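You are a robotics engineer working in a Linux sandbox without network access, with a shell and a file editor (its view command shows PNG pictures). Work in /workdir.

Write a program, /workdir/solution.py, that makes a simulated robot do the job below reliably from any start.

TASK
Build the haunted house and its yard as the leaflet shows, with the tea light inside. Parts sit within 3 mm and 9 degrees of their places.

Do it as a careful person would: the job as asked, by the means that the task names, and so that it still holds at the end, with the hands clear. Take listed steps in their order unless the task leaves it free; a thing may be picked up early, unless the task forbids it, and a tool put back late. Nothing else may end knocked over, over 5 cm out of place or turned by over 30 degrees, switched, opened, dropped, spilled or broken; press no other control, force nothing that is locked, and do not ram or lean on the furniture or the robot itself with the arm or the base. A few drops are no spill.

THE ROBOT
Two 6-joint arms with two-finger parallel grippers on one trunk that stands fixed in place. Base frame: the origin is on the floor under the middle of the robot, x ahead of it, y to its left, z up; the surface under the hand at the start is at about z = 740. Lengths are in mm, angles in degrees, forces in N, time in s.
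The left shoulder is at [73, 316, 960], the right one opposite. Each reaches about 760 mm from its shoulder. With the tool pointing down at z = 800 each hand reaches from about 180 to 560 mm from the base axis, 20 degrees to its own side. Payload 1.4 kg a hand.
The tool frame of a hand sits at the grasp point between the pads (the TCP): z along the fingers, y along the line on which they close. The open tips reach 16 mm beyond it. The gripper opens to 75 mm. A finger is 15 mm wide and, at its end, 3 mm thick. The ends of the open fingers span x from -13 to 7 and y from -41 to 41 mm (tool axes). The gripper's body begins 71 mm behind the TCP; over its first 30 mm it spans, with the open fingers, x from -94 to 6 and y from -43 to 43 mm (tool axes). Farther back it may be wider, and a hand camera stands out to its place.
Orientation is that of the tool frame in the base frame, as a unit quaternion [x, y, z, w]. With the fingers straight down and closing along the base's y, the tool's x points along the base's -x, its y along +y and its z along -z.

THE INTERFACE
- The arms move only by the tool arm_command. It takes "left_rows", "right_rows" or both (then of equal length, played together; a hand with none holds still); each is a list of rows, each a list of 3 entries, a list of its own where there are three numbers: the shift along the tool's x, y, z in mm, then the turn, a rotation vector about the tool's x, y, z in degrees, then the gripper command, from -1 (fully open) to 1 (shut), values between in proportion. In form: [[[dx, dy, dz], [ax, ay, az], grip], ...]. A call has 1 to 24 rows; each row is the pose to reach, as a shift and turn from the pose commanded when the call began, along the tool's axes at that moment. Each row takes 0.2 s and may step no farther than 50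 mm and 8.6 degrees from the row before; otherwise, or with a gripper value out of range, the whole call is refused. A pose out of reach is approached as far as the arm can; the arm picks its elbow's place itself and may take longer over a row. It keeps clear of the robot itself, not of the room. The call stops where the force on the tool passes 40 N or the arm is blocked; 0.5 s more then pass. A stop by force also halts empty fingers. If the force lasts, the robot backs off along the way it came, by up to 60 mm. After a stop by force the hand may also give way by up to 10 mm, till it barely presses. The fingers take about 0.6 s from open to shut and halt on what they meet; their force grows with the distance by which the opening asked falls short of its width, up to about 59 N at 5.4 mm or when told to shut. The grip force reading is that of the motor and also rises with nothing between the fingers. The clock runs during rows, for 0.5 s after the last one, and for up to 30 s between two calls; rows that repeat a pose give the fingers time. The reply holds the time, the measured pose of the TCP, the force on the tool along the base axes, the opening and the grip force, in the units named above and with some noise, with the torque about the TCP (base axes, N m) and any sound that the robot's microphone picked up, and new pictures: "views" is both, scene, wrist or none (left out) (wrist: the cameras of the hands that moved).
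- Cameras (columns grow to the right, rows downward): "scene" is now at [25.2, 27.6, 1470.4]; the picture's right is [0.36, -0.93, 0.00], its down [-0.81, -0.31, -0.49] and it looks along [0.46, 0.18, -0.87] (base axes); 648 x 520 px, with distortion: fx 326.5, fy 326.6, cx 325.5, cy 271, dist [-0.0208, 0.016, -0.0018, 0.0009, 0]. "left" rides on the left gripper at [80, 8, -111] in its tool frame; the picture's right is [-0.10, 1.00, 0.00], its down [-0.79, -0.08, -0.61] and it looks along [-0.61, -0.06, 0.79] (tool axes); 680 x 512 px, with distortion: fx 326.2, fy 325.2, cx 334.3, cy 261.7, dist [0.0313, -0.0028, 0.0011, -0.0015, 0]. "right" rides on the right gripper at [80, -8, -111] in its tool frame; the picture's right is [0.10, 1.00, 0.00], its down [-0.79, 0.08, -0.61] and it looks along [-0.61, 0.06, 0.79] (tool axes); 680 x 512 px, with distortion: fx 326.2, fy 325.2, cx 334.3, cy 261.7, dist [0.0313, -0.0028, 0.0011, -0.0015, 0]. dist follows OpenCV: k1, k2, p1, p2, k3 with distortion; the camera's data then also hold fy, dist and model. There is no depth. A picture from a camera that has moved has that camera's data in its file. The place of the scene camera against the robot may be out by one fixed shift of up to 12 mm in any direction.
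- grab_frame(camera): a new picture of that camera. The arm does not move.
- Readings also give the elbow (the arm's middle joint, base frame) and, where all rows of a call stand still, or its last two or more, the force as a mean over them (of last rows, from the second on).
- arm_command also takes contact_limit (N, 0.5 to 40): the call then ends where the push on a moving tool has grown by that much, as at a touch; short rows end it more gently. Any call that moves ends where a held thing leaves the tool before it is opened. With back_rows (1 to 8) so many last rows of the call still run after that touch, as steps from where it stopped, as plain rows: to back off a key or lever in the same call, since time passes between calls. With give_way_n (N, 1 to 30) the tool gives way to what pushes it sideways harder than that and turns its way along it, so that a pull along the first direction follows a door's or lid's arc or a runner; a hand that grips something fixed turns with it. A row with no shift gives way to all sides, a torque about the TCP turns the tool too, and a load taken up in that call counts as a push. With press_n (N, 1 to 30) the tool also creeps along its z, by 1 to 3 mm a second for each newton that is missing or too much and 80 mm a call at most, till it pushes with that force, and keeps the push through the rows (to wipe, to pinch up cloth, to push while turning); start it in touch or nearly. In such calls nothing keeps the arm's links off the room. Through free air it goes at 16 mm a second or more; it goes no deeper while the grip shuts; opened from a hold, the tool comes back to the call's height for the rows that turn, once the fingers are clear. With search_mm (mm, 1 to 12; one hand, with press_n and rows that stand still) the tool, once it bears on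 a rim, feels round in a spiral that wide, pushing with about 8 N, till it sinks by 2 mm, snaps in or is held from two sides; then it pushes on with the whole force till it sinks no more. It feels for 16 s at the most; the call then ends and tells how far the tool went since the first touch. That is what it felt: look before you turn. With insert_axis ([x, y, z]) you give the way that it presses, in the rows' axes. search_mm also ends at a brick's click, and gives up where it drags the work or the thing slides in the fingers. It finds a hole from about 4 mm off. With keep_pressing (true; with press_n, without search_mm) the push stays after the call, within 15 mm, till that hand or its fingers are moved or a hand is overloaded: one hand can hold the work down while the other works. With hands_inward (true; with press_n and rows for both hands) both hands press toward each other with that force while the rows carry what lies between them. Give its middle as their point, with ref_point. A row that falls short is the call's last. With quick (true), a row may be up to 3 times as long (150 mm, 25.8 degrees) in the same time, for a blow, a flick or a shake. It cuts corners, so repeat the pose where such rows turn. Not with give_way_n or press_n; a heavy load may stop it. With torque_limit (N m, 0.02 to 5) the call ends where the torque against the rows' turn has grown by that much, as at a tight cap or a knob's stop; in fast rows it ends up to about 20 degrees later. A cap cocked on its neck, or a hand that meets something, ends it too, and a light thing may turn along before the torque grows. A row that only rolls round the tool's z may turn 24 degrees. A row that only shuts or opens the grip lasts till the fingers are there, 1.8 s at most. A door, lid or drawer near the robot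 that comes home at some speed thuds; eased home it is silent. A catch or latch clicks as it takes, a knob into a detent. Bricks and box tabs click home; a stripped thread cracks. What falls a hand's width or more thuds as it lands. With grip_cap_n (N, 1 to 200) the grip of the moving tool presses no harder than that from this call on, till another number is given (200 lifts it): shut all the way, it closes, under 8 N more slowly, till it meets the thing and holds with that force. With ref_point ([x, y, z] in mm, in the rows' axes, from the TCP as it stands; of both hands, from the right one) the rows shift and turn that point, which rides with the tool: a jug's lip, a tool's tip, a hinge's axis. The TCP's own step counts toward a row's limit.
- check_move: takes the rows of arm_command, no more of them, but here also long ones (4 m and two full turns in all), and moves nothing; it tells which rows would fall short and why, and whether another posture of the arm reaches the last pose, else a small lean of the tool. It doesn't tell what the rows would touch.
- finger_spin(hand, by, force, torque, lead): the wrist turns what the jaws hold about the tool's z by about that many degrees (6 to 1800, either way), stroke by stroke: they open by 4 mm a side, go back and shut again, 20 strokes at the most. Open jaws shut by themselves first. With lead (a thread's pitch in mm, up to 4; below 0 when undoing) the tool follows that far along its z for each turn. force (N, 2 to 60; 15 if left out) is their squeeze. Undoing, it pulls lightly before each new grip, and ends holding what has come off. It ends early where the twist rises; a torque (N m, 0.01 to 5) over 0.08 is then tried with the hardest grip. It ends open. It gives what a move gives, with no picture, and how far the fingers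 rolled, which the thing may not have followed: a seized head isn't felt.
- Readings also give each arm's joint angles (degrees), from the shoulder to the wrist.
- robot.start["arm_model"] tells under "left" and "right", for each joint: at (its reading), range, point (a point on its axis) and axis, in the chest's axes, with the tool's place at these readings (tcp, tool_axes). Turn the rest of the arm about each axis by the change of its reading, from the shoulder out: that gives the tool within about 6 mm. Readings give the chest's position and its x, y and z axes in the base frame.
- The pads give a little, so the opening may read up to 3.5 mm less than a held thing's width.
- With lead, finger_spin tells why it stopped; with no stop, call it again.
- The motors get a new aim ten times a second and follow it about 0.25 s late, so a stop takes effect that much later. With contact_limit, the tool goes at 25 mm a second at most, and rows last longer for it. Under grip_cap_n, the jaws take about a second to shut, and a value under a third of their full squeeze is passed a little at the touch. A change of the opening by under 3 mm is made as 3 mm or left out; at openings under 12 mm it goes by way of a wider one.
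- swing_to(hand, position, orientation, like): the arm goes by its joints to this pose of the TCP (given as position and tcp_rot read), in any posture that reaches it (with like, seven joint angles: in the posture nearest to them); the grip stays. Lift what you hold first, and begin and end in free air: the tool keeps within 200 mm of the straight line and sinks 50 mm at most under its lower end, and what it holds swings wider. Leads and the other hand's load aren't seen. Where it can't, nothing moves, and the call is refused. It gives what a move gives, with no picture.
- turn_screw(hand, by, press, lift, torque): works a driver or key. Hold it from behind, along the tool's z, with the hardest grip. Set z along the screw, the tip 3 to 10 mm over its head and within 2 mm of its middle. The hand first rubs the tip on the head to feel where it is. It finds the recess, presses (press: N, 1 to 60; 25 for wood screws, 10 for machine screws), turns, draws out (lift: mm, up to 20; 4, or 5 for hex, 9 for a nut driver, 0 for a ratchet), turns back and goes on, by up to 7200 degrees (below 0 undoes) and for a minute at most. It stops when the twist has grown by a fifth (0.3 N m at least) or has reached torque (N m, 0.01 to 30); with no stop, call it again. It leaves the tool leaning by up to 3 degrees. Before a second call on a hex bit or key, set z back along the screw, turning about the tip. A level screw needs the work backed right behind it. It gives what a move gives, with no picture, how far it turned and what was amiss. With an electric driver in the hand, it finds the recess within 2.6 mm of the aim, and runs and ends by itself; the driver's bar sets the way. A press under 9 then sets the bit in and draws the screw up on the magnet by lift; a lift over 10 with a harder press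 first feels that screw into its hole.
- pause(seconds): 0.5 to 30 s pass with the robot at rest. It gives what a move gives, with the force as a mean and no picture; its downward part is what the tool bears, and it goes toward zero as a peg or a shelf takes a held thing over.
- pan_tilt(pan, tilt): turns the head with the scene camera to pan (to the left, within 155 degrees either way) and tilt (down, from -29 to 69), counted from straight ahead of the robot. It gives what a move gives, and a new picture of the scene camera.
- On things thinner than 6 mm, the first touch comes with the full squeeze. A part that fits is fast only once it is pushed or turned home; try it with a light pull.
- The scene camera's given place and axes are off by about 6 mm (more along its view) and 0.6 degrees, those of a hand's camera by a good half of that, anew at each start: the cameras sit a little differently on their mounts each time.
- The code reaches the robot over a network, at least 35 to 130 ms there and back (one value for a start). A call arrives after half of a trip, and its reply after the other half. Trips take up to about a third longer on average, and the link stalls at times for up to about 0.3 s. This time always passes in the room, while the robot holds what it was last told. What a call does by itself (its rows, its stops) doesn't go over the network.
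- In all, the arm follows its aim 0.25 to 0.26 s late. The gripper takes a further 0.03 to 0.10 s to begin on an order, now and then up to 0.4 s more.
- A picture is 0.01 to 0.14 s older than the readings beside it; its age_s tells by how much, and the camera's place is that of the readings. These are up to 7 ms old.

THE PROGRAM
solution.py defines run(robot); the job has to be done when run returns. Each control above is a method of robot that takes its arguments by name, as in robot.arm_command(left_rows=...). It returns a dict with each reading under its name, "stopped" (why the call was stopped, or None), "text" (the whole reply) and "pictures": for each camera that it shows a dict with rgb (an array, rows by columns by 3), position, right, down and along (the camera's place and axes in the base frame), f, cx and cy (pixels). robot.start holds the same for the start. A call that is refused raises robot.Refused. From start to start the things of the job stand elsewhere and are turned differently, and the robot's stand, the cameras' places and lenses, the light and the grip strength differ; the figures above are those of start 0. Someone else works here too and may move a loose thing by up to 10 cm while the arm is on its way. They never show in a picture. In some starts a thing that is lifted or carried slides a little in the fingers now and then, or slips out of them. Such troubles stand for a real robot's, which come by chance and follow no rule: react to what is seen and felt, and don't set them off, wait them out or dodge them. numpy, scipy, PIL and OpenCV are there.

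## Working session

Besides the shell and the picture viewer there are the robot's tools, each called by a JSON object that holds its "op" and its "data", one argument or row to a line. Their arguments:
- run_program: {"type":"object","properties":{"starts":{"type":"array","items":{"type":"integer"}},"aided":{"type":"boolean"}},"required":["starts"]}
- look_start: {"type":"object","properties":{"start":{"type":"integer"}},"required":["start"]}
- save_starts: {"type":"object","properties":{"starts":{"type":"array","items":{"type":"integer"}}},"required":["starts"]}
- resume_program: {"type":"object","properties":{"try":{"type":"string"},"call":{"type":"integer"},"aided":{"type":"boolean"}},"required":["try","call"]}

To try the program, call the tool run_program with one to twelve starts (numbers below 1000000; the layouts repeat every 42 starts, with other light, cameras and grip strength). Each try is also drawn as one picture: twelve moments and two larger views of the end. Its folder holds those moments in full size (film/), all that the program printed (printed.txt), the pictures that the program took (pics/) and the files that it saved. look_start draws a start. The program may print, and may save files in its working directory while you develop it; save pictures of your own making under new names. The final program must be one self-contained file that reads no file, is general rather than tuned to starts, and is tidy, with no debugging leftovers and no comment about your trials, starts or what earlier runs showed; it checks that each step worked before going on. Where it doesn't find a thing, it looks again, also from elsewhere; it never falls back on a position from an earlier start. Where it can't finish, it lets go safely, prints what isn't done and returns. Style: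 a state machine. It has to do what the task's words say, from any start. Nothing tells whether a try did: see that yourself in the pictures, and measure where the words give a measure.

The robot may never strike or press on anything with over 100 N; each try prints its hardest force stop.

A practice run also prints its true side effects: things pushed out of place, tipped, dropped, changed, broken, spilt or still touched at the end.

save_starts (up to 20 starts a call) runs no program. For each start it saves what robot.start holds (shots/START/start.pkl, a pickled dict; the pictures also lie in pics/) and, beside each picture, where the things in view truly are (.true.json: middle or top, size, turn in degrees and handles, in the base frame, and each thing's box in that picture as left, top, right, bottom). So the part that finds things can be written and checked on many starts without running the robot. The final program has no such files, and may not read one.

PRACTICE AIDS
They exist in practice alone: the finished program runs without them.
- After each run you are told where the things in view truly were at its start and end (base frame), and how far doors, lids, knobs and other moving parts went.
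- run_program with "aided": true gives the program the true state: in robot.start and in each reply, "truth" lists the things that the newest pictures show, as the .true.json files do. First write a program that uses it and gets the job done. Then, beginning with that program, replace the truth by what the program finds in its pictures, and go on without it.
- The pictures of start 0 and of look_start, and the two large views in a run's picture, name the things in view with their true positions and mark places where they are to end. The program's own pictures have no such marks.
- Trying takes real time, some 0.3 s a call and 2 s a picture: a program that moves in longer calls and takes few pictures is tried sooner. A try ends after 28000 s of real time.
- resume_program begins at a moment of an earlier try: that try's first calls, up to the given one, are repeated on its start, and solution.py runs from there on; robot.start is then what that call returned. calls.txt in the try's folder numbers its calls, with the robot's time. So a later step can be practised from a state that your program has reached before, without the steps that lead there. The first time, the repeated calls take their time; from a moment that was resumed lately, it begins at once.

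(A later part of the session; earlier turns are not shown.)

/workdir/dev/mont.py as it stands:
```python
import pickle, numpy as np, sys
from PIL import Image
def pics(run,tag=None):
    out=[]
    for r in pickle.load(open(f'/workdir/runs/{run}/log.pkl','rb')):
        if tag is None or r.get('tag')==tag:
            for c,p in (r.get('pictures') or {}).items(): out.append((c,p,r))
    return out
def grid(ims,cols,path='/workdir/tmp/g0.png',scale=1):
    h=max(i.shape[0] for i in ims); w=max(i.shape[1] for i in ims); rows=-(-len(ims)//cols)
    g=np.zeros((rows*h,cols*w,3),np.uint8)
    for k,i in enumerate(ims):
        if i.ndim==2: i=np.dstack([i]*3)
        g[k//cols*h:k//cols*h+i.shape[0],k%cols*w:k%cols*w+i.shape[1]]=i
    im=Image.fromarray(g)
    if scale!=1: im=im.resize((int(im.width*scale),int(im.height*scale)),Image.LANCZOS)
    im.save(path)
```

```bash
cd /workdir/dev; ./lg 031_start435 490 580 -m | cut -c1-175; cat show.py
```

```text
804#490 r travel<parkx20 w 13.1
813#492 l travel<gox26 w 21.1
815#494 l slide<take_holdx6 w 21.1
817#496 l slide<settlex2 w 21.1
818#497 l jaws<take_holdx2 w 3.2
819#498 l slide<risex5 w 2.9
819#499 drawn ghost True
819#499 CARRY ghost cpu 159
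827#501 l travel<gox26 w 2.9
827#501 FIT ghost cpu 161
832#502 r travel<post_watcherx14 w 13.1
834#505 l slide<hoverx2 w 2.9 state [0.7 -0.6 11.7 15.4 -0.3 0.0] edge [0.8 0.5 3.5]
835#506 l slide<settlex2 w 2.9 state [-0.4 1.8 11.3 16.0 0.0 0.2] edge [-0.4 -1.9 3.0]
836#507 l slide<landx4 w 2.9 state [0.4 1.0 7.5 16.2 -0.3 0.1] edge [0.4 -1.1 -0.8]
836#509 GLANCE land ghost aim [0.0 -2.0] read [0.1 -1.4 -0.7] seen [0.5 -0.7 -0.9] state [0.5 0.7 7.4 16.0 -0.4 -0.1]
839#510 l follow<hookx10 w 2.9 state [-2.1 0.4 6.9 16.5 0.2 0.3] edge [-2.1 -0.4 -1.4]
839#512 GLANCE hook ghost aim [0.0 -2.0] read [-2.2 -0.5 -1.4] seen [-0.5 -0.1 -0.9] state [-0.5 -0.0 7.4 16.6 -0.0 0.0]
843#513 l follow<rightx12 w 2.9 state [2.0 0.5 7.9 0.1 -0.8 0.3] edge [2.0 -0.5 0.2]
843#515 GLANCE press_home ghost aim [0.0 -2.0] read [1.9 -0.2 0.2] seen [1.2 -0.0 0.1] state [1.2 0.0 7.8 -0.3 -1.0 0.6]
847#516 l follow<wigglex13 w 2.9 state [3.4 1.7 7.6 -0.0 -1.4 0.9] edge [3.4 -1.7 -0.1]
847#518 GLANCE press_home ghost aim [0.0 -2.0] read [3.4 -1.7 -0.1] seen [2.5 -1.7 0.4] state [2.5 1.7 8.1 0.0 -1.3 1.3]
847#518 INSERT ghost left slot manner -1 FAIL 16s
849#519 l slide<risex4 w 2.9 state [3.7 2.3 22.3 0.2 -1.7 1.0] edge [3.7 -2.3 14.6]
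849#519 drawn ghost True
851#520 l slide<back_outx7 w 2.9 state [-0.7 2.3 22.5 16.1 -0.1 0.2] edge [-0.7 -2.4 14.3]
853#523 l slide<hoverx2 w 2.9 state [-0.1 0.5 10.8 16.0 -0.1 -0.1] edge [-0.1 -0.5 2.5]
854#524 l slide<settlex2 w 2.9 state [0.3 1.8 12.6 15.8 -0.1 -0.1] edge [0.3 -1.8 4.3]
856#525 l slide<landx4 w 2.9 state [1.3 0.8 7.3 15.9 -0.3 -0.1] edge [1.3 -0.8 -1.0]
856#527 GLANCE land ghost aim [0.0 -2.0] read [1.1 -0.7 -0.9] seen [0.8 -0.7 -0.8] state [0.8 0.6 7.4 15.7 -0.4 -0.3]
859#528 l follow<hookx10 w 2.9 state [-1.3 -0.8 6.5 16.0 0.2 0.3] edge [-1.3 0.7 -1.7]
859#530 GLANCE hook ghost aim [0.0 -2.0] read [-1.5 0.1 -1.7] seen [-0.4 -0.0 -0.9] state [-0.4 -0.1 7.4 16.1 0.1 -0.2]
863#531 l follow<rightx12 w 2.9 state [2.4 0.2 7.7 0.3 -0.7 0.1] edge [2.4 -0.2 -0.0]
863#533 GLANCE press_home ghost aim [0.0 -2.0] read [2.3 -0.1 -0.0] seen [0.8 -0.7 -0.2] state [0.8 0.7 7.5 0.4 -0.3 0.7]
867#534 l follow<wigglex13 w 2.9 state [4.0 1.1 7.7 -0.3 -1.4 0.9] edge [4.0 -1.1 0.0]
867#536 GLANCE press_home ghost aim [0.0 -2.0] read [3.7 -1.1 0.0] seen [2.8 -1.6 0.6] state [2.8 1.6 8.3 -0.3 -1.1 1.1]
867#536 INSERT ghost left slot manner -1 FAIL 16s
869#537 l slide<risex4 w 2.9 state [4.2 -0.2 22.1 -0.3 -1.8 0.8] edge [4.2 0.2 14.4]
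869#537 drawn ghost True
871#538 l slide<back_outx7 w 2.9 state [-1.0 2.6 22.8 16.0 -0.0 0.1] edge [-1.0 -2.7 14.5]
873#541 l slide<hoverx2 w 2.9 state [0.2 -0.3 12.2 15.6 -0.2 0.3] edge [0.2 0.2 4.0]
874#542 l slide<settlex2 w 2.9 state [-0.5 0.1 10.9 15.6 0.2 0.0] edge [-0.5 -0.2 2.6]
875#543 l slide<settlex2 w 2.9 state [0.2 2.6 12.3 16.2 -0.0 0.0] edge [0.2 -2.7 4.0]
877#544 l slide<landx4 w 2.9 state [0.7 0.9 7.7 16.1 -0.2 -0.1] edge [0.7 -1.0 -0.5]
877#546 GLANCE land ghost aim [0.0 -2.0] read [0.6 -1.1 -0.5] seen [0.5 -1.4 -0.7] state [0.5 1.4 7.5 15.9 -0.1 -0.3]
880#547 l follow<hookx10 w 2.9 state [-2.5 -0.2 6.8 16.3 0.5 0.5] edge [-2.5 0.1 -1.5]
880#549 GLANCE hook ghost aim [0.0 -2.0] read [-2.6 -0.4 -1.5] seen [-0.8 -0.0 -0.8] state [-0.8 -0.0 7.5 16.3 0.4 -0.0]
884#550 l follow<rightx12 w 2.9 state [2.8 0.4 7.7 -0.1 -0.7 0.2] edge [2.8 -0.4 -0.0]
884#552 GLANCE press_home ghost aim [0.0 -2.0] read [2.8 -0.5 -0.0] seen [1.2 -0.8 0.0] state [1.2 0.8 7.7 0.0 -0.3 0.6]
888#553 l follow<wigglex13 w 2.9 state [3.5 1.6 7.6 0.1 -1.5 0.8] edge [3.5 -1.6 -0.1]
888#555 GLANCE press_home ghost aim [0.0 -2.0] read [3.4 -1.5 -0.1] seen [2.4 -1.7 -0.0] state [2.4 1.7 7.7 0.1 -1.2 1.2]
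888#555 INSERT ghost left slot manner -1 FAIL 17s
890#556 l slide<risex4 w 2.9 state [4.9 1.9 23.1 0.2 -1.8 0.7] edge [4.9 -1.9 15.4]
890#556 drawn ghost True
892#557 l slide<back_outx7 w 2.9 state [0.0 2.4 23.2 16.2 -0.4 0.1] edge [0.0 -2.4 14.9]
892#557 PRINT fit: the ghost does not go in
892#557 RECOVER ghost cpu 174
892#557 CALIBRATE ghost cpu 174
892#557 EXAMINE ghost cpu 174
892#557 CARRY ghost cpu 174
895#558 l travel<gox11 w 2.9
895#558 FIT ghost cpu 174
897#559 r travel<post_watcherx4 w 13.1
899#562 l slide<hoverx2 w 2.9 state [-0.5 -1.0 10.8 -15.8 0.2 -0.1] edge [-0.5 -1.1 2.5]
901#563 l slide<landx4 w 2.9 state [-0.0 -1.8 8.2 -16.2 0.1 0.3] edge [-0.0 -1.9 -0.0]
901#565 GLANCE land ghost aim [0.0 -2.0] read [-0.6 -2.4 -0.0] seen [-0.1 -1.8 -0.3] state [-0.1 -1.8 8.0 -16.0 0.3 -0.2]
904#566 l follow<hookx10 w 3.2 state [-1.2 -0.1 7.4 -16.0 0.3 0.4] edge [-1.2 -0.2 -0.9]
904#568 GLANCE hook ghost aim [0.0 -2.0] read [-1.2 -0.3 -0.9] seen [-0.8 -0.1 -1.1] state [-0.7 -0.0 7.2 -15.8 0.7 0.3]
908#569 l follow<rightx12 w 2.9 state [-0.5 0.1 0.2 -0.2 -0.2 0.1] edge [-0.5 0.1 -7.5]
908#571 GLANCE press_home ghost aim [0.0 -2.0] read [-0.4 0.3 -7.5] seen [0.1 -0.2 -7.3] state [0.1 -0.2 0.4 -0.4 -0.3 -0.3]
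908#571 INSERT ghost left slot manner 1 OK 11s
908#571 RELEASE ghost cpu 178
910#572 l relax<let_gox2 w 2.9
911#573 l jaws<let_gox2 w 13.1
913#574 l slide<withdrawx7 w 13.1
913#574 CHECK ghost cpu 178
913#575 offset ghost [0.5 0.6]
913#575 EXAMINE left fence cpu 179
913#575 PLAN left fence cpu 179
913#575 hop left fence right grasp 15 cost 0.0 to place
913#575 PICK left fence cpu 179
921#577 r travel<gox27 w 21.1
923#579 r slide<take_holdx6 w 21.1
923#580 r fingers: NO sh 0.47 am 43 su 0 d [0.0 -0.0 -0.0 -0.0 0.0 -0.0]
"""show.py RUN_DIR_PREFIX n[:x,y,w] ... : the program's pictures with the fitted edges"""
import sys,cv2,glob,pickle,re,numpy as np
from mont import grid
run=sorted(glob.glob(f'/workdir/runs/{sys.argv[1]}'))[-1]
calls=[l.split() for l in open(run+'/calls.txt')]
pics=sorted(glob.glob(run+'/pics/*.png'),key=lambda p:int(p.split('/')[-1].split('_')[0]))
ims=[]
for a in sys.argv[2:]:
    if '=' in a: continue
    n,*crop=a.split(':'); n=int(n)
    try: cam,marks=pickle.load(open(f'{run}/fit_{n:04d}.pkl','rb'))
    except FileNotFoundError: marks=[]
    f=[p for p in pics if not p.split('/')[-1].startswith('000')][[int(c[0]) for c in calls if c[-1] in('grab_frame','pan_tilt')].index(n)]
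    im=cv2.imread(f)[...,::-1]
    if crop and crop[0]=='a' or (crop and crop[0][0].isalpha()):
        P=np.concatenate([m[0] for m in marks if crop[0]=='a' or crop[0] in m[2]]); c=(P.min(0)+P.max(0))/2; w=int(max(np.ptp(P[:,0]),np.ptp(P[:,1])*4/3)*1.3+70); x,y=int(c[0]-w/2),int(c[1]-w*3/8)
    elif crop: x,y,w=map(int,crop[0].split(','))
    else: x,y,w=0,0,680
    k=720/w; im=cv2.warpAffine(im,np.array([[k,0,-x*k+(k-1)/2],[0,k,-y*k+(k-1)/2]]),(720,540),flags=cv2.INTER_CUBIC)
    if 'plain=1' not in sys.argv:
      for px,ok,label in marks:
        for u,v in ((px-(x,y))*k+(k-1)/2).round().astype(int):
            if 0<=u<719 and 0<=v<539: im[v:v+2-(k<1.5),u:u+2-(k<1.5)]=(0,255,0) if ok else (255,0,0)
    cv2.putText(im,str(n),(5,20),0,0.7,(255,255,0),2); ims.append(im)
grid(ims,2 if 1<len(ims)<5 else min(3,len(ims)),scale=1 if len(ims)<5 else 0.72)
```

```bash
cd /workdir/dev; python3 show.py 031_start424 618:left 619:left 640:left 641:left; grep -n -A12 '"fence"' core.py | head -60
```

```text
342:    "fence": plate(mirrored(tab(27.2) + [(36.5, TAB)] + [
343-        p for x in (32, 19.2, 6.4) for p in ((x + 4.5, 39), (x + 4.5, 40.7), (x, 46.7), (x - 4.5, 40.7), (x - 4.5, 39))])),
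344-    "ghost": plate(mirrored(tab(12) + [(18.5, TAB), (16.2, 35), (25, 42), (26, 45.5), (23, 48.5), (14.7, 45.3)]
345-                            + arc(0, 51.5, 14.5, 14.5, 0, 90, 6))),
346-    "pumpkin": plate(mirrored(tab(15.7) + arc(7, 25, 18, 19, -55, 90, 9) + [(3.3, 43.6), (3.3, 52)])),
347-    "gravestone": plate(mirrored(tab(7.5) + [(13.5, TAB)] + arc(0, 34.2, 13.5, 13.5, 0, 90, 6))),
348-}
349-
350-HOUSE = (-35.0, 42.0)
351-BASE_SLOTS = [(-35, 84, 30.6, SLOT), (-35, 0, 46.6, SLOT), (-77, 42, SLOT, 38.6), (7, 42, SLOT, 38.6),
352-              (74, 55, 20.6, SLOT), (48, -18, 15.6, SLOT), (92, -18, 15.6, SLOT), (22, -58, 32, SLOT),
353-              (70, -96, 55, SLOT), (-70, -96, 55, SLOT), (-85, -52, 24.6, SLOT)]
354-SHAPES["base"] = [Prism(oblong(0, 0, 228, 220), -BOARD, 0, "light",
--
528:    "tall tree": [(0, 88), (0, 98)], "fence": [(0, 29)], "ghost": [(0, 46), (0, 55), (0, 34)],
529-    "pumpkin": [(0, 30), (0, 35)], "gravestone": [(0, 31), (0, 38)],
530-}
531-EDGE_PLACES = {  # x, z, width
532-    "gravestone": (0, 27, 27.0), "forked tree": (0, 40, 18.8), "tall tree": (0, 55, 19.0), "ghost": (0, 23, 34.8),
533-    "ridge": (-35, 59.8, 24.0), "pumpkin": (0, 25, 50.0)}
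534-
535-
536-@dataclass
537-class Grasp:
538-    pose: np.ndarray  # of the tool, in the piece's frame
539-    width: float
540-    cost: float
```

View /workdir/tmp/g0.png

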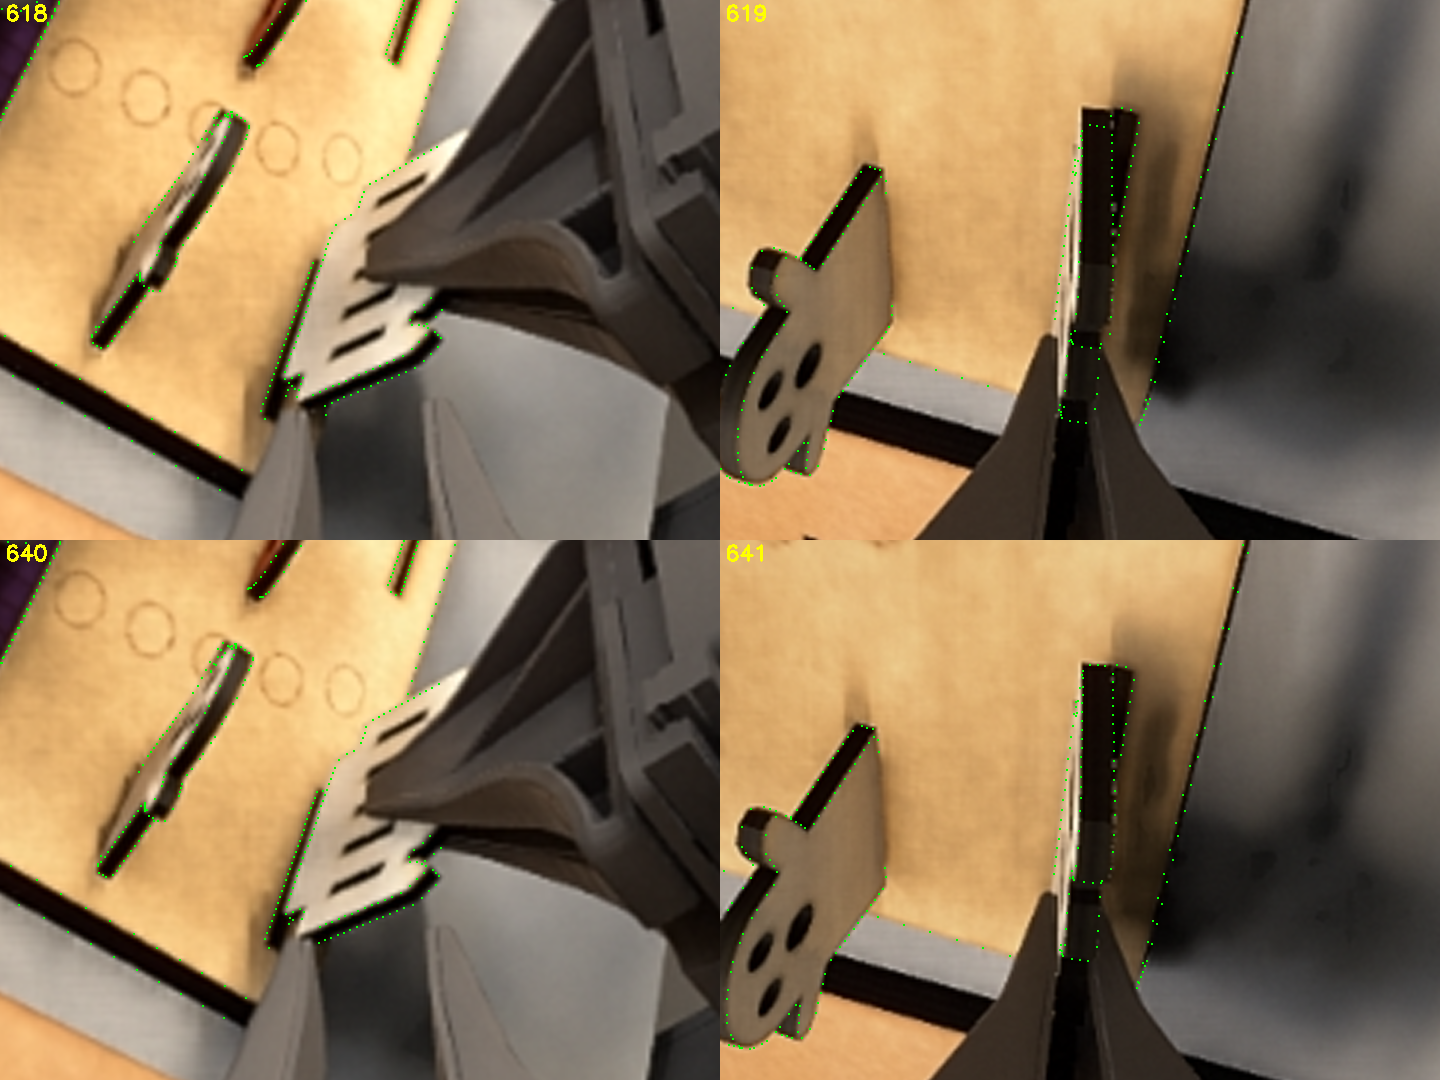

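```bash
cd /workdir/dev; cat src/45_eyes.py src/80_job.py
```

```text
class Eyes:
    def __init__(self, robot, belief, rng):
        self.robot, self.belief, self.rng = robot, belief, rng
        self.lenses = {camera: Lens(data) for camera, data in robot.start["pictures"].items()}

    def take(self, camera):
        return Picture(camera, self.robot.grab_frame(camera=camera)["pictures"][camera])

    def match(self, picture, edges, relation, least_share, floor=None):
        """Fit edges to a picture; None if they are not in view."""
        T, H, prior = self.belief.predict(relation)
        if len(edges) < 12 or edges.in_picture(picture, T)[2].sum() < 8:
            return None
        fit = fine_fit(picture, edges, T, prior, coarse_fit(picture, edges, T, prior, self.rng))
        fit.found, fit.lesson = fit.share > least_share and fit.surprise < 60, (relation, H, prior)
        if floor is not None:
            gained = inv(fit.covariance) - inv(prior)
            fit.covariance = inv(inv(prior) + gained @ inv(np.eye(6) + np.diag(np.square(floor)) @ gained))
        return fit

    def accept(self, fit):
        if fit:
            self.belief.learn(*fit.lesson, fit.pose, fit.covariance)
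        return fit

    def fingers(self, picture):
        hand = picture.camera
        return self.accept(self.match(picture, finger_edges(self.belief.arms[hand].opening),
                                      lambda x: inv(self.belief.mount(hand, x)), 0.5))

    def thing(self, picture, name, without=None, least_share=0.5):
        """Fit a thing, with the pieces that stand in it, where it is believed to be."""
        belief, room = self.belief, Room(self.belief)
        view = belief.camera(picture)
        names = [name] + [child for child in belief.children(name) if child != without]
        edges = Edges.join([room.edges_seen(part, view, picture.camera, picture).moved(
            inv(room.poses[name]) @ room.poses[part]) for part in names])
        fit = self.match(picture, edges, lambda x: inv(belief.camera(picture, x)) @ belief.pose(name, x),
                         least_share, [0.4] * 3 + [0.15] * 3 if len(names) > 1 else None)
        if fit and name in LOOSE:
            fit.found = all(gap(view @ fit.pose, room.poses[other])[0] > 30 for other in LOOSE if other != name)
        return fit

    def find(self, picture, name, moves=None, frame=np.eye(4), without=None):
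        """Learn where a thing is. If it fits poorly, it is also sought as far round as it may have moved."""
        fit = self.thing(picture, name, without)
        if fit is not None and moves is not None and (fit.share < 0.75 or fit.surprise > 25):
            before = self.belief.P.copy()
            self.belief.loosen(name, moves, frame)
            wider = self.thing(picture, name, without)
            sure = wider and (name in BOARDS or wider.share > 0.68 and wider.amount > 25)
            if sure and wider.share > fit.share + (0.1 if fit.surprise < 25 else -0.03):
                return self.accept(wider)
            self.belief.P = before
        return self.accept(fit)

    def likely_poses(self, picture, name, area, level, yaws, count, apart):
        """The upright poses within an area that fit a picture best, judged coarsely."""
        belief = self.belief
        view, middle = belief.camera(picture), np.mean(area, 0)
        parts = [(name, np.eye(4))] + [(child, belief.local(child)) for child in belief.children(name)]
        blur = 8 if kind_of(name) in ("base", "rack") else 4
        step = 0.65 * blur * norm(view[:3, 3] - (*middle, level)) / picture.focal[0]
        spots = np.array([shift(x, y, level) for x in np.arange(area[0][0], area[1][0], step)
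                          for y in np.arange(area[0][1], area[1][1], step)])
        poses, scores = [], []
        for yaw in yaws:
            eye = inv(flat(*middle, level, yaw)) @ view
            edges = Edges.join([facing_edges(SHAPES[kind_of(part)], (inv(local) @ eye)[:3, 3]).moved(local)
                                for part, local in parts])
            poses.append(spots @ turn(2, yaw))
            scores.append(edge_scores(picture, edges, inv(view) @ poses[-1], blur, 20 * blur))
        poses, scores, best = np.concatenate(poses), np.concatenate(scores), []
        for _ in range(count):
            best.append(poses[scores.argmax()])
            scores[norm(poses[:, :2, 3] - best[-1][:2, 3]) < apart] = -9
        return best

    def choose(self, picture, name, poses, spread, least_share=0.5):
        """Put a thing at the one of several poses where it fits the picture best; gives that fit."""
        belief, rated = self.belief, []
        before = belief.things[name].parent, belief.local(name), spread
        for pose in poses:
            belief.put(name, None, pose, spread)
            fit = self.thing(picture, name, least_share=least_share)
            if fit:
                rated.append((fit.share * min(fit.amount, 30), fit, pose))
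        if not rated:
            belief.put(name, *before)
            return None
        _, fit, pose = max(rated, key=lambda entry: entry[0])
        belief.put(name, None, pose, np.multiply(spread, (10, 10, 1, 1, 1, 5)))
        fit.lesson = (fit.lesson[0], *belief.predict(fit.lesson[0])[1:])
        return self.accept(fit)

    def viewpoints(self, hand, target, distances, count=5000, elevations=(12, 90)):
        """Reachable tool poses from which the hand's camera has a point in its clear field."""
        rng, mount = self.rng, camera_mount(hand)
        rise = np.degrees(np.arcsin(rng.uniform(*np.sin(np.radians(elevations)), count)))
        views = (shift(*target) @ turn(2, rng.uniform(0, 360, count)) @ turn(0, 90 + rise)
                 @ twist(np.outer(-rng.uniform(*distances, count), np.eye(6)[2]))
                 @ turn(2, rng.uniform(0, 360, count)) @ turn(0, -rng.uniform(8, 20, count)))
        tools = views @ inv(mount)
        postures = self.belief.postures(hand, tools)
        good = slack(postures) > 7
        return tools[good], views[good], postures[good]

    def best_views(self, hand, target, names, distances, elevations=(12, 90), facing=None, alone=False):
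        """Free tool poses that show the named things, the most telling first."""
        room = Room(self.belief)
        tools, views, postures = self.viewpoints(hand, target, distances, elevations=elevations)
        effort = norm((postures - room.postures[hand]) * (1, 1, 1, 0.5, 0.5, 0.3)) / 100
        aslant = 0 if facing is None else 1 - abs(unit(views[:, :3, 3] - target) @ facing)
        order = np.argsort(0.5 * effort + 2 * aslant + self.rng.uniform(0, 1, len(tools)))
        free = []
        for batch in np.array_split(order[:600], 12):
            if len(free) < 24 and len(batch):
                free += list(batch[room.clearance(hand, tools[batch], alone=alone, rough=True) > 20])
        rated = []
        for i in free[:24]:
            room.suppose(hand, tools[i])
            gain = sum(self.gain(room, name, views[i], hand) for name in names)
            rated.append((gain - effort[i], i))
        return [tools[i] for _, i in sorted(rated, reverse=True)]

    def gain(self, room, name, view, camera):
        """How much a picture would tell about where a thing is."""
        lens, T = self.lenses[camera], inv(view) @ room.poses[name]
        edges = room.edges_seen(name, view, camera, lens)
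        if len(edges) < 12:
            return -5.0
        _, normals, weights = edges.in_picture(lens, T)
        J = np.einsum("ni,nia->na", normals, pixel_jacobian(lens, edges, T))
        J *= np.maximum(self.belief.spread(name), [0.3] * 3 + [0.1] * 3)
        return np.linalg.slogdet(np.eye(6) + (J.T * weights) @ J / (0.35 + weights.sum() / 300))[1] / 2
# --------------------------------------------------------------------------
# The job, as a state machine
# --------------------------------------------------------------------------

MOST_TROUBLES, MOST_FITTINGS, MOST_INSPECTIONS = 8, 3, 3


class State(Enum):
    SURVEY = auto()
    CALIBRATE = auto()
    EXAMINE = auto()
    ARRANGE = auto()
    PLAN = auto()
    PICK = auto()
    CARRY = auto()
    FIT = auto()
    RELEASE = auto()
    CHECK = auto()
    RECOVER = auto()
    RETRIEVE = auto()
    INSPECT = auto()
    FINISH = auto()
    END = auto()


class Job:
    def __init__(self, robot):
        rng = np.random.default_rng(1)
        self.robot, self.belief = robot, Belief()
        self.arms, self.eyes = Arms(robot, self.belief, rng), Eyes(robot, self.belief, rng)
        self.finder = Finder(robot, self.belief, self.arms, self.eyes)
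        self.spots = STOCK | {name: LYING for name in LOOSE}
        self.planner = Planner(self.belief, self.spots)
        self.todo, self.undone = list(LEAFLET), []
        self.missing, self.unexamined, self.uncalibrated = list(SEARCHES), set(LOOSE), list(SIDE)
        self.arranged, self.inspections = False, 0
        self.troubles, self.tried = Counter(), {name: [] for name in LEAFLET}
        self.slide = self.hop = self.hand = self.fitting = self.trouble = None
        self.misfits = []  # the spots and manners in which the held piece has not gone in

    def run(self):
        state = State.SURVEY
        while state is not State.END:
            state = self.step(state)
        self.report()

    def report(self):
        if self.undone + self.todo:
            print("Not done:", ", ".join(self.undone + self.todo))
        else:
            print("The haunted house and its yard are built.")

    def step(self, state):
        try:
            return getattr(self, state.name.lower())()
        except (Trouble, self.robot.Refused, np.linalg.LinAlgError) as trouble:
            print(f"{state.name.lower()}: {trouble}")
            self.trouble = trouble
            blamed = trouble.name if isinstance(trouble, Missing) and trouble.name in LOOSE else self.current()
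            self.troubles[blamed] += 1
            if self.troubles[blamed] > MOST_TROUBLES + 4:
                return State.END if state is State.FINISH else State.FINISH
            return State.RECOVER

    def current(self):
        return self.todo[0] if self.todo else None

    def holding(self):
        return self.hand is not None and self.hand.holds()

    def give_up(self, name):
        """Leave a piece out, and with it those that rest on it."""
        if name in self.todo:
            self.todo.remove(name)
            self.undone.append(name)
        for other in (other for other, spot in LEAFLET.items() if name in spot.mates):
            self.give_up(other)

    def write_off(self, name):
        print("not found:", name)
        self.belief.put(name, None, NOWHERE, [0] * 6)
        self.give_up(name)

    def survey(self):
        hopeless = [name for name in self.missing if name in LOOSE and self.troubles[name] >= MOST_TROUBLES]
        self.unexamined |= set(self.missing) & set(LOOSE)
        lost = self.finder.survey([name for name in self.missing if name not in hopeless])
        if set(lost) & set(BOARDS):
            print("not found:", ", ".join(lost))
            return State.FINISH
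        for name in lost + hopeless:
            self.write_off(name)
        self.missing = []
        return State.CALIBRATE

    def calibrate(self):
        while self.uncalibrated:
            self.finder.calibrate(self.uncalibrated[0])
            self.uncalibrated.pop(0)
        return State.EXAMINE

    def examine(self):
        """Look closely at the loose things that have been moved, or may have been."""
        lying = set(self.planner.lying())
        if lying - self.unexamined:
            self.unexamined |= self.finder.strayed(lying - self.unexamined)
        for name in sorted(self.unexamined & lying):
            self.finder.examine(name)
            self.unexamined.discard(name)
        if self.holding():
            return State.CARRY
        return State.PLAN if self.arranged else State.ARRANGE

    def arrange(self):
        """Draw the base, or a rack, nearer where the arms could not do the rest well."""
        rest = self.todo, self.finder.front
        self.slide = self.slide or self.planner.rack_slide(*rest) or self.planner.base_slide(*rest)
        if self.slide is None:
            self.arranged = True
            return State.PLAN
        for name in self.planner.swept(self.slide):
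            self.hop = self.planner.next_hop(name, self.tried[name], aside=True)
            return State.PICK
        slide, self.slide = self.slide, None
        handle = self.planner.handle(slide)
        if handle is None:
            raise NoWay(f"no way to hold the {slide.board}")
        self.hand = Hand(self.finder, handle.start.hand, handle.start.name, handle.start.grasps[handle.index])
        self.hand.take_hold(0)
        self.planner.slid[slide.board] += 1
        self.unexamined.update(Room(self.belief).lying_on(slide.board))
        self.hand.drag(slide.board, slide.goal)
        if not self.hand.sight():
            raise Missing(slide.board)
        return State.EXAMINE

    def plan(self):
        if self.troubles[self.current()] >= MOST_TROUBLES:
            self.give_up(self.current())
        if not self.todo:
            return State.INSPECT
        if self.spots[self.current()] is LEAFLET[self.current()] and self.finder.confirm(self.current()):
            self.todo.remove(self.current())
            return State.PLAN
        self.slide = self.planner.rack_slide(self.todo, self.finder.front)
        if self.slide:
            return State.ARRANGE
        name = self.planner.in_the_way(self.current())
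        self.hop = self.planner.next_hop(name or self.current(), self.tried[name or self.current()], aside=bool(name))
        return State.PICK

    def pick(self):
        start, index = self.hop.start, self.hop.index
        self.hand = Hand(self.finder, start.hand, start.name, start.grasps[index])
        self.fitting, self.misfits = None, []
        self.tried[start.name].append((start.hand, index))
        self.hand.take_hold(start.manner(index))
        place = self.belief.things[start.name].nominal
        self.hand.attach()
        if self.spots[start.name] is LEAFLET[start.name] and start.spot.joint == "lap":
            self.fitting = Fitting(self.hand, LEAFLET[start.name], place, 0)
            if self.fitting.engaged():
                return State.FIT
        if not self.hand.draw_out(start.spot, start.spot.stroke):
            self.hand.leave(start.spot, place)
            raise Trouble(f"the {start.name} binds")
        return State.CARRY

    def carry(self):
        end, manner = self.planner.end_for(self.hop, self.misfits)
        self.fitting = Fitting(self.hand, end.spot, end.pose, manner)
        self.fitting.arrive()
        return State.FIT

    def fit(self):
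        fitting = self.fitting
        for _ in range(MOST_FITTINGS):
            fitting.measure()
            if fitting.insert() or not fitting.back_out():
                return State.RELEASE
        self.misfits.append((fitting.spot, fitting.manner))
        if fitting.spot.joint != "pegs":
            self.unexamined.update(self.planner.lying())
        raise Trouble(f"the {fitting.name} does not go in")

    def release(self):
        self.spots[self.hand.name] = self.fitting.spot
        self.hand.leave(self.fitting.spot, self.fitting.pose)
        return State.CHECK

    def check(self):
        name, fitting = self.hand.name, self.fitting
        if fitting.spot.joint == "flat":
            self.unexamined.add(name)
            return State.EXAMINE
        if not self.finder.confirm(name, [camera for camera in (fitting.watcher, fitting.side) if camera]):
            self.belief.loosen(name, LOOSE_IN_PLACE)
            raise Trouble(f"the {name} does not sit in its place")
        if fitting.spot is LEAFLET[name]:
            self.todo.remove(name)
        return State.EXAMINE

    def recover(self):
        """Get the hand free, and go on from what the trouble has left."""
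        if isinstance(self.trouble, NoRoute) and self.hand is not None:
            with suppress(NoRoute):
                self.arms.park(OTHER[self.hand.side])
        if self.holding() and not self.hand.grips():
            return State.RETRIEVE
        if self.holding() and self.fitting and self.fitting.engaged():
            return State.RELEASE
        if self.holding():
            self.hand.get_clear(self.fitting.spot if self.fitting else self.hop.start.spot)
        elif self.hand is not None and self.arms.grips[self.hand.side] == 1:
            self.hand.let_go()
            self.hand.withdraw()
        if isinstance(self.trouble, NoRoute):
            self.arms.park_both()
        if isinstance(self.trouble, NoWay):
            self.arranged, self.slide = False, None
            if self.troubles[self.current()] > 1:
                self.missing = self.planner.lying()
        if isinstance(self.trouble, Missing):
            self.missing = [name for name in SEARCHES if name == self.trouble.name or name in self.missing]
            self.arranged &= self.trouble.name != "base"
        return State.SURVEY if self.missing else State.CALIBRATE

    def retrieve(self):
        """Find a piece that has slipped from the fingers: in the joint that it was over, or else on the table."""
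        name, last = self.hand.name, self.belief.pose(self.hand.name)
        self.belief.attach(name, None, LOOSE_IN_PLACE)
        self.hand.let_go()
        self.hand.withdraw()
        for station in filter(None, (self.hop.start, self.fitting)):
            spot = station.spot
            if spot.board and gap(self.belief.pose(spot.board) @ station.pose, last)[0] < spot.stroke + 30:
                self.belief.put(name, spot.board, station.pose, SEATED)
                if self.finder.confirm(name):
                    self.spots[name] = self.spots[name] if station is self.hop.start else spot
                    return State.PLAN
        self.spots[name] = LYING
        if name in LOOSE:
            self.belief.put(name, None, flat(*last[:2, 3], TOP, 0), LOOSE_MOVES)
            self.missing.append(name)
            return State.SURVEY
        self.write_off(name)
        return State.PLAN

    def inspect(self):
        """Look over the whole work; a piece that has come out of its place is fitted anew, unless others rest on it."""
        self.inspections += 1
        built = [name for name in LEAFLET if name not in self.undone]
        for name in self.finder.displaced(built):
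            covered = name == "tea light" or any(name in LEAFLET[other].mates for other in built)
            self.belief.loosen(name, LOOSE_IN_PLACE)
            (self.undone if covered or self.inspections >= MOST_INSPECTIONS else self.todo).append(name)
        return State.PLAN if self.todo else State.FINISH

    def finish(self):
        if self.holding():
            self.hand.set_down()
        self.arms.park_both()
        return State.END


def run(robot):
    Job(robot).run()
```

```bash
cd /workdir/dev; cat src/40_vision.py src/50_moving.py
```

```text
# --------------------------------------------------------------------------
# Seeing: the models' edges are fitted to the edges in a picture
# --------------------------------------------------------------------------


class Lens:
    def __init__(self, data):
        self.focal = np.array([data["f"], data.get("fy", data["f"])], float)
        self.centre = np.array([data["cx"], data["cy"]], float)
        self.dist = np.array(data.get("dist", np.zeros(5)), float)
        self.size = np.array(data["rgb"].shape[1::-1])

    def project(self, points):
        """Pixels of points given in the camera's frame."""
        depth = np.maximum(points[..., 2], 1.0)
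        x, y = np.clip(points[..., 0] / depth, -2, 2), np.clip(points[..., 1] / depth, -2, 2)
        k1, k2, p1, p2, k3 = self.dist
        r = x * x + y * y
        radial = 1 + r * (k1 + r * (k2 + r * k3))
        return self.centre + self.focal * np.stack([x * radial + 2 * p1 * x * y + p2 * (r + 2 * x * x),
                                                    y * radial + p1 * (r + 2 * y * y) + 2 * p2 * x * y], -1)

    def shows(self, pixels, border=5):
        return ((pixels > border) & (pixels < self.size - 1 - border)).all(-1)


class Picture(Lens):
    def __init__(self, camera, data):
        super().__init__(data)
        self.camera = camera
        u, _, v = np.linalg.svd(np.array([data["right"], data["down"], data["along"]], float).T)
        self.given = shift(*data["position"])
        self.given[:3, :3] = u @ v
        self.rgb = cv2.GaussianBlur(np.asarray(data["rgb"], np.float32), (0, 0), 0.7)
        self.light = (self.rgb.mean(2) + self.rgb.max(2)) / 2
        self._maps = {}

    def sample(self, image, pixels):
        pixels = pixels.astype(np.float32)
        return cv2.remap(image, pixels[..., 0], pixels[..., 1], cv2.INTER_CUBIC, borderMode=cv2.BORDER_REPLICATE)

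    def edge_maps(self, blur):
        """Nearness to an edge: eight maps by the way it brightens, eight for colour edges of either way."""
        if not self._maps:
            level = cv2.GaussianBlur(self.light, (0, 0), 2) + 40
            dx, dy = (cv2.Sobel(np.dstack([self.light, self.rgb]), -1, *d, scale=1 / 8) / level[..., None]
                      for d in ((1, 0), (0, 1)))
            maps = []
            for angle in np.radians(np.arange(0, 180, 45)):
                across = dx * math.cos(angle) + dy * math.sin(angle)
                clean = abs(across) - 0.8 * abs(dy * math.cos(angle) - dx * math.sin(angle))
                maps.append((clean[..., 0] * (across[..., 0] > 0), clean[..., 0] * (across[..., 0] < 0),
                             clean[..., 1:].max(2)))
            order = [m[k] for k in (0, 1, 2) for m in maps]
            self._maps[0] = [np.uint8(np.clip(m / 0.06 - 0.2, 0, 1) * 255) for m in order]
        if blur not in self._maps:
            disc = cv2.getStructuringElement(cv2.MORPH_ELLIPSE, (2 * (blur // 2) + 1,) * 2)
            near = [cv2.GaussianBlur(cv2.dilate(m, disc), (0, 0), blur / 2) for m in self._maps[0]]
            near = [cv2.addWeighted(m, 0.5, cv2.blur(m, (6 * blur + 15,) * 2), -0.3, 80) for m in near]
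            self._maps[blur] = np.array(near + near[8:])
        return self._maps[blur]


@dataclass
class Edges:
    """Sample points on a model's edges, in the model's frame."""
    points: np.ndarray
    tangents: np.ndarray
    bright: np.ndarray
    known: np.ndarray
    lengths: np.ndarray

    def __getitem__(self, keep):
        return Edges(*(values[keep] for values in vars(self).values()))

    def __len__(self):
        return len(self.points)

    @staticmethod
    def join(several):
        return Edges(*(np.concatenate(x) for x in zip(*(vars(e).values() for e in several))))

    def moved(self, T):
        R = T[:3, :3].T
        return Edges(apply(T, self.points), self.tangents @ R, self.bright @ R, self.known, self.lengths)

    def in_picture(self, lens, T):
        """Pixels, unit normals toward the brighter side, and weights by length in the picture."""
        pixels = lens.project(apply(T, self.points))
        along = (lens.project(apply(T, self.points + 0.1 * self.tangents)) - pixels) * 10
        normals = unit(along @ [[0, 1], [-1, 0]])
        side = ((lens.project(apply(T, self.points + 0.1 * self.bright)) - pixels) * normals).sum(-1)
        return pixels, normals * np.where(side < 0, -1, 1)[..., None], np.minimum(norm(along) * self.lengths / 3, 1.5)


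def facing_edges(shape, eye):
    """A shape's edges that the shape itself does not hide from an eye in its frame."""
    edges = Edges.join([Edges(*prism.edges(apply(inv(prism.frame), [eye])[0])).moved(prism.frame)
                        for prism in shape if prism.face != "hidden"])
    for prism in shape:
        back = inv(prism.frame)
        edges = edges[~prism.hides(apply(back, edges.points), apply(back, [eye])[0], -0.35)]
    return edges


def finger_edges(opening):
    """The outlines of the two fingertips as the hand's own camera sees them, in the tool's frame."""
    rows = []
    for side in (1, -1):
        for a, b, bright in (((6.5, 2.3, 13), (6.5, 5.6, -9), (0, 1, 0)), ((-5.4, 0, 12.8), (-30, 0, -20.4), (0, -1, 0)),
                             ((6.5, 0.5, 14.5), (6.5, 1.7, 14.5), (0, 0, 1))):
            a, b = (np.multiply(np.add(p, (0, opening / 2, 0)), (1, side, 1)) for p in (a, b))
            for part in np.linspace(0, 1, max(4, int(norm(b - a) / 2))):
                rows.append((a + part * (b - a), unit(b - a), np.multiply(bright, (1.0, side, 1)), True, 2.0))
    return Edges(*(np.array(x) for x in zip(*rows)))


def edge_scores(picture, edges, poses, blur, most=160):
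    """How well the edges lie on the picture's, for each of an array of poses (model in camera)."""
    edges = edges[np.unique(np.linspace(0, len(edges) - 1, most).astype(int))]
    maps, scores = picture.edge_maps(blur), []
    for some in np.array_split(poses, 1 + len(poses) // 500):
        alike = some if np.ptp(some[:, :3, :3], axis=0).max() > 0.4 else some[:1]
        _, normals, weights = edges.in_picture(picture, alike)
        bins = np.int32(np.round(np.arctan2(normals[..., 1], normals[..., 0]) / (math.pi / 4))) % 8 + 8 * ~edges.known
        pixels = picture.project(apply(some, edges.points))
        index = np.int32(np.clip(pixels, 0, picture.size - 1) + 0.49)
        found = (maps[bins, index[..., 1], index[..., 0]] - 80.0) / 127 * picture.shows(pixels, 1)
        scores.append((found * weights).sum(1) / (weights.sum(1) + 1e-9))
    return np.concatenate(scores)


def pixel_jacobian(picture, edges, T):
    """Pixels per unit of a twist of the model, shaped (point, 2, 6)."""
    moved = picture.project(apply(T @ twist(np.vstack([np.zeros(6), 0.01 * np.eye(6)])), edges.points))
    return np.moveaxis(moved[1:] - moved[0], 0, -1) / 0.01


def coarse_fit(picture, edges, T, prior, rng):
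    """The twist, within the prior's spread, that brings the edges near the picture's."""
    J = pixel_jacobian(picture, edges, T)
    doubt = math.sqrt(np.einsum("nia,ab,nib->n", J, prior, J).mean())
    best, spread, unlikely = np.zeros(6), 1.7 * prior, inv(prior)
    for blur in (b for b in (8, 4, 2, 2) if doubt > 0.55 * b):
        tries = rng.multivariate_normal(best, spread, int(np.clip(25 * doubt**2, 500, 5000)), method="eigh")
        tries[0] = best
        scores = edge_scores(picture, edges, T @ twist(tries), blur)
        scores -= 0.003 * np.einsum("na,ab,nb->n", tries, unlikely, tries)
        best = tries[np.argmax(scores)]
        spread = inv(unlikely + np.einsum("nia,nib->ab", J, J) / len(edges) / (0.45 * blur)**2)
        doubt = min(doubt, 2.0 * blur)
    return best


@dataclass
class Fit:
    pose: np.ndarray  # model in camera
    covariance: np.ndarray
    share: float  # of the expected edges that were found
    amount: float  # of edge that was found
    surprise: float  # squared distance from what was expected, in standard deviations
    found: bool = False
    lesson: tuple = ()  # what the belief needs to learn from it

    def __bool__(self):
        return bool(self.found)


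def edge_offsets(picture, edges, pixels, normals, reach):
    """For each sample the places of the two clearest edges along its normal, and their clearness."""
    steps = np.arange(-reach - 1, reach + 1.01, 0.5)
    probes = pixels[:, None] + steps[:, None] * normals[:, None]
    light, colour = picture.sample(picture.light, probes), picture.sample(picture.rgb, probes)
    slope = np.where(edges.known[:, None], light[:, 2:] - light[:, :-2], norm(colour[:, 2:] - colour[:, :-2]) / 1.5)
    clear = slope / (light.mean(1, keepdims=True) + 40)
    before, here, after = slope[:, :-2], slope[:, 1:-1], slope[:, 2:]
    peaks = np.where((here >= before) & (here > after), clear[:, 1:-1], 0)
    places = steps[2:-2] + 0.25 * (before - after) / np.minimum(before - 2 * here + after, -1e-6)
    order = np.argsort(-peaks, 1)[:, :2]
    peaks = np.take_along_axis(peaks, order, 1)
    peaks[:, 1] *= peaks[:, 1] > 0.35 * peaks[:, 0]
    return np.take_along_axis(places, order, 1), np.clip(peaks / 0.04 - 0.7, 0, 1) * picture.shows(pixels, 3)[:, None]


def fine_fit(picture, edges, T, prior, start):
    """Robust least squares of the edge distances, from the twist `start` on."""
    d, unlikely = start.copy(), inv(prior)
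    for reach, width in ((4, 1.5), (3, 0.8), (2.5, 0.6)):
        pixels, normals, weights = edges.in_picture(picture, T @ twist(d))
        J = np.einsum("ni,nia->na", normals, pixel_jacobian(picture, edges, T @ twist(d)))
        places, clear = edge_offsets(picture, edges, pixels, normals, reach)
        step = np.zeros(6)
        for _ in range(6):
            misses = places - (J @ step)[:, None]
            belief = clear / (1 + (misses / width)**2)**1.5
            pick = np.arange(len(edges)), belief.argmax(1)
            w = weights * belief[pick] / (0.35 + weights.sum() / 300)
            information = (J.T * w) @ J
            step = np.linalg.solve(information + unlikely, (J.T * w) @ places[pick] - unlikely @ d)
        d = untwist(twist(d) @ twist(step))
    amount = (weights * clear[pick] * (abs(misses[pick]) < 1.2)).sum()
    return Fit(T @ twist(d), inv(information + unlikely), amount / weights.sum(), amount, d @ unlikely @ d)
# --------------------------------------------------------------------------
# Moving the arms
# --------------------------------------------------------------------------

STICTION = np.array([0.09, 0.42, 0.22, 0.2, 0.1, 0.3])  # how far each joint trails its command while it moves
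STIFFNESS = np.array([80, 80, 80, 12, 10, 10]) * 1000 * math.pi / 180  # N mm per degree


class Trouble(Exception):
    """A step did not go as it should."""


class NoRoute(Trouble):
    """An arm cannot get there; it has touched nothing."""


def between(A, B, step=49.0, turn_step=8.4):
    """Poses on the straight way from A to B, without A."""
    d = untwist(inv(A) @ B)
    count = max(1, math.ceil(norm(d[:3]) / step), math.ceil(norm(d[3:]) / turn_step))
    return ramp(A, B, count)


def lead(move):
    """What the joints' commands must be ahead by, against their friction, for a move of the joints."""
    return STICTION * np.clip(move / 0.08, -1, 1)


def ramp(A, B, count):
    return list(A @ twist(np.arange(1, count + 1)[:, None] / count * untwist(inv(A) @ B)))


class Arms:
    def __init__(self, robot, belief, rng):
        self.robot, self.belief, self.rng = robot, belief, rng
        belief.read(robot.start)
        self.aims = {hand: arm.reading for hand, arm in belief.arms.items()}
        self.grips = {hand: -1.0 for hand in SIDE}

    def play(self, hand, aims, **options):
        """Lead a hand through poses given as the arm reads them."""
        aims = [pose for A, B in zip([self.aims[hand], *aims], aims) for pose in between(A, B)]
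        for first in range(0, len(aims), 24):
            some = aims[first:first + 24]
            steps = untwist(inv(self.aims[hand]) @ np.array(some))
            rows = [[step[:3].tolist(), step[3:].tolist(), self.grips[hand]] for step in steps]
            reply = self.robot.arm_command(**{hand + "_rows": rows}, **options)
            self.belief.read(reply)
            short = next((reply[key] for key in reply if "reach" in key), None)
            self.aims[hand] = self.belief.arms[hand].reading if short or reply["stopped"] else some[-1]
            if short:
                raise NoRoute(f"the {hand} arm fell short: {short}")
            if reply["stopped"]:
                raise Trouble(f"the {hand} arm stopped: {reply['stopped']}")

    def set_opening(self, hand, opening):
        """The jaws go to this opening with the hand's next move."""
        self.grips[hand] = 1 - 2 * opening / FULL_OPENING

    def jaws(self, hand, opening, **options):
        self.set_opening(hand, opening)
        self.play(hand, [self.aims[hand]] * 2, **options)

    def posture_for(self, hand, goal):
        """The posture for a true tool pose, or for one a little short of it."""
        for short in (0, 2, 4):
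            posture = self.belief.posture(hand, drawn_in(hand, goal, short))
            if slack(posture) > -1:
                return posture
        raise NoRoute(f"a pose is out of the {hand} arm's reach")

    def travel(self, hand, posture, insist=False, step=45.0):
        """Go to a posture round all obstacles; if it insists, also by a narrow way."""
        room = Room(self.belief)
        room.openings[hand] = max(room.openings[hand], (1 - self.grips[hand]) * FULL_OPENING / 2)
        route = room.route(hand, posture, self.rng) or insist and room.route(hand, posture, self.rng, 4.0)
        if not route:
            raise NoRoute(f"no free way for the {hand} arm")
        aims, last = [], posture_of(hand, self.aims[hand])
        for q in route:
            fine = forward(hand, last + np.linspace(0, 1, 41)[:, None] * (q - last))
            distances, angles = gap(fine[:-1], fine[1:])
            along = np.r_[0, np.cumsum(np.maximum(distances / step, angles / 7.5))]
            parts = np.interp(np.linspace(0, along[-1], math.ceil(along[-1]) + 2)[1:], along, np.linspace(0, 1, 41))
            aims += list(forward(hand, last + parts[:, None] * (q - last)))
            aims.append(aims[-1])
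            last = q
        self.play(hand, aims)

    def park(self, hand, posture=PARKED):
        if abs(self.belief.arms[hand].joints - posture).max() > 3:
            self.travel(hand, posture, posture is PARKED)

    def park_both(self):
        """One arm may be in the other's way, so each gets a second turn."""
        for hand in SIDE:
            with suppress(NoRoute):
                self.park(hand)
        for hand in SIDE:
            self.park(hand)

    def go(self, hand, goal, then=()):
        """Travel to a true tool pose. The other arm makes way for it, and for the poses that follow."""
        posture, other = self.posture_for(hand, goal), OTHER[hand]
        for aside in (self.belief.arms[other].joints, HOME, PARKED):
            room = Room(self.belief).suppose(other, self.belief.tools(other, aside))
            if aside is PARKED or room.from_other_arm(hand, np.array([goal, *then])).min() > 22:
                try:
                    self.park(other, aside)
                    return self.travel(hand, posture, aside is PARKED)
                except NoRoute:
                    if aside is PARKED:
                        raise

    def slide(self, hand, *goals, step=15.0):
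        """Go straight to each of some true tool poses."""
        aims, last = [], posture_of(hand, self.belief.arms[hand].reading)
        for goal in goals:
            wanted = self.posture_for(hand, goal)
            start, end = forward(hand, np.array([last, wanted]) + lead(wanted - last))
            aims += [start] + between(start, end, step, 3.0)
            last = wanted
        self.play(hand, aims)

    def settle(self, hand, goal, tolerance, frame=np.eye(4), tries=4):
        """Correct the tool's pose until a frame that rides on it is where it should be."""
        for _ in range(tries):
            if (abs(untwist(inv(goal @ frame) @ self.belief.pose(hand) @ frame)[:3]) < tolerance).all():
                return
            self.slide(hand, goal)

    def bearing(self, hand, goal, force, point, way=(0, 0, 0)):
        """The command under which the tool, at a true pose and about to move a short way, exerts a force at a point."""
        wanted = self.posture_for(hand, goal)
        moved = apply(forward(hand, wanted + np.vstack([np.zeros(6), 0.01 * np.eye(6)])), apply(inv(goal), [point]))[:, 0]
        torques = (moved[1:] - moved[0]) @ force / math.radians(0.01)
        return forward(hand, wanted + lead(self.posture_for(hand, shift(*way) @ goal) - wanted) + torques / STIFFNESS)

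    def relax(self, hand):
        """Stop pushing, and stay where the arm is."""
        self.play(hand, ramp(self.aims[hand], self.belief.arms[hand].reading, 2))
```

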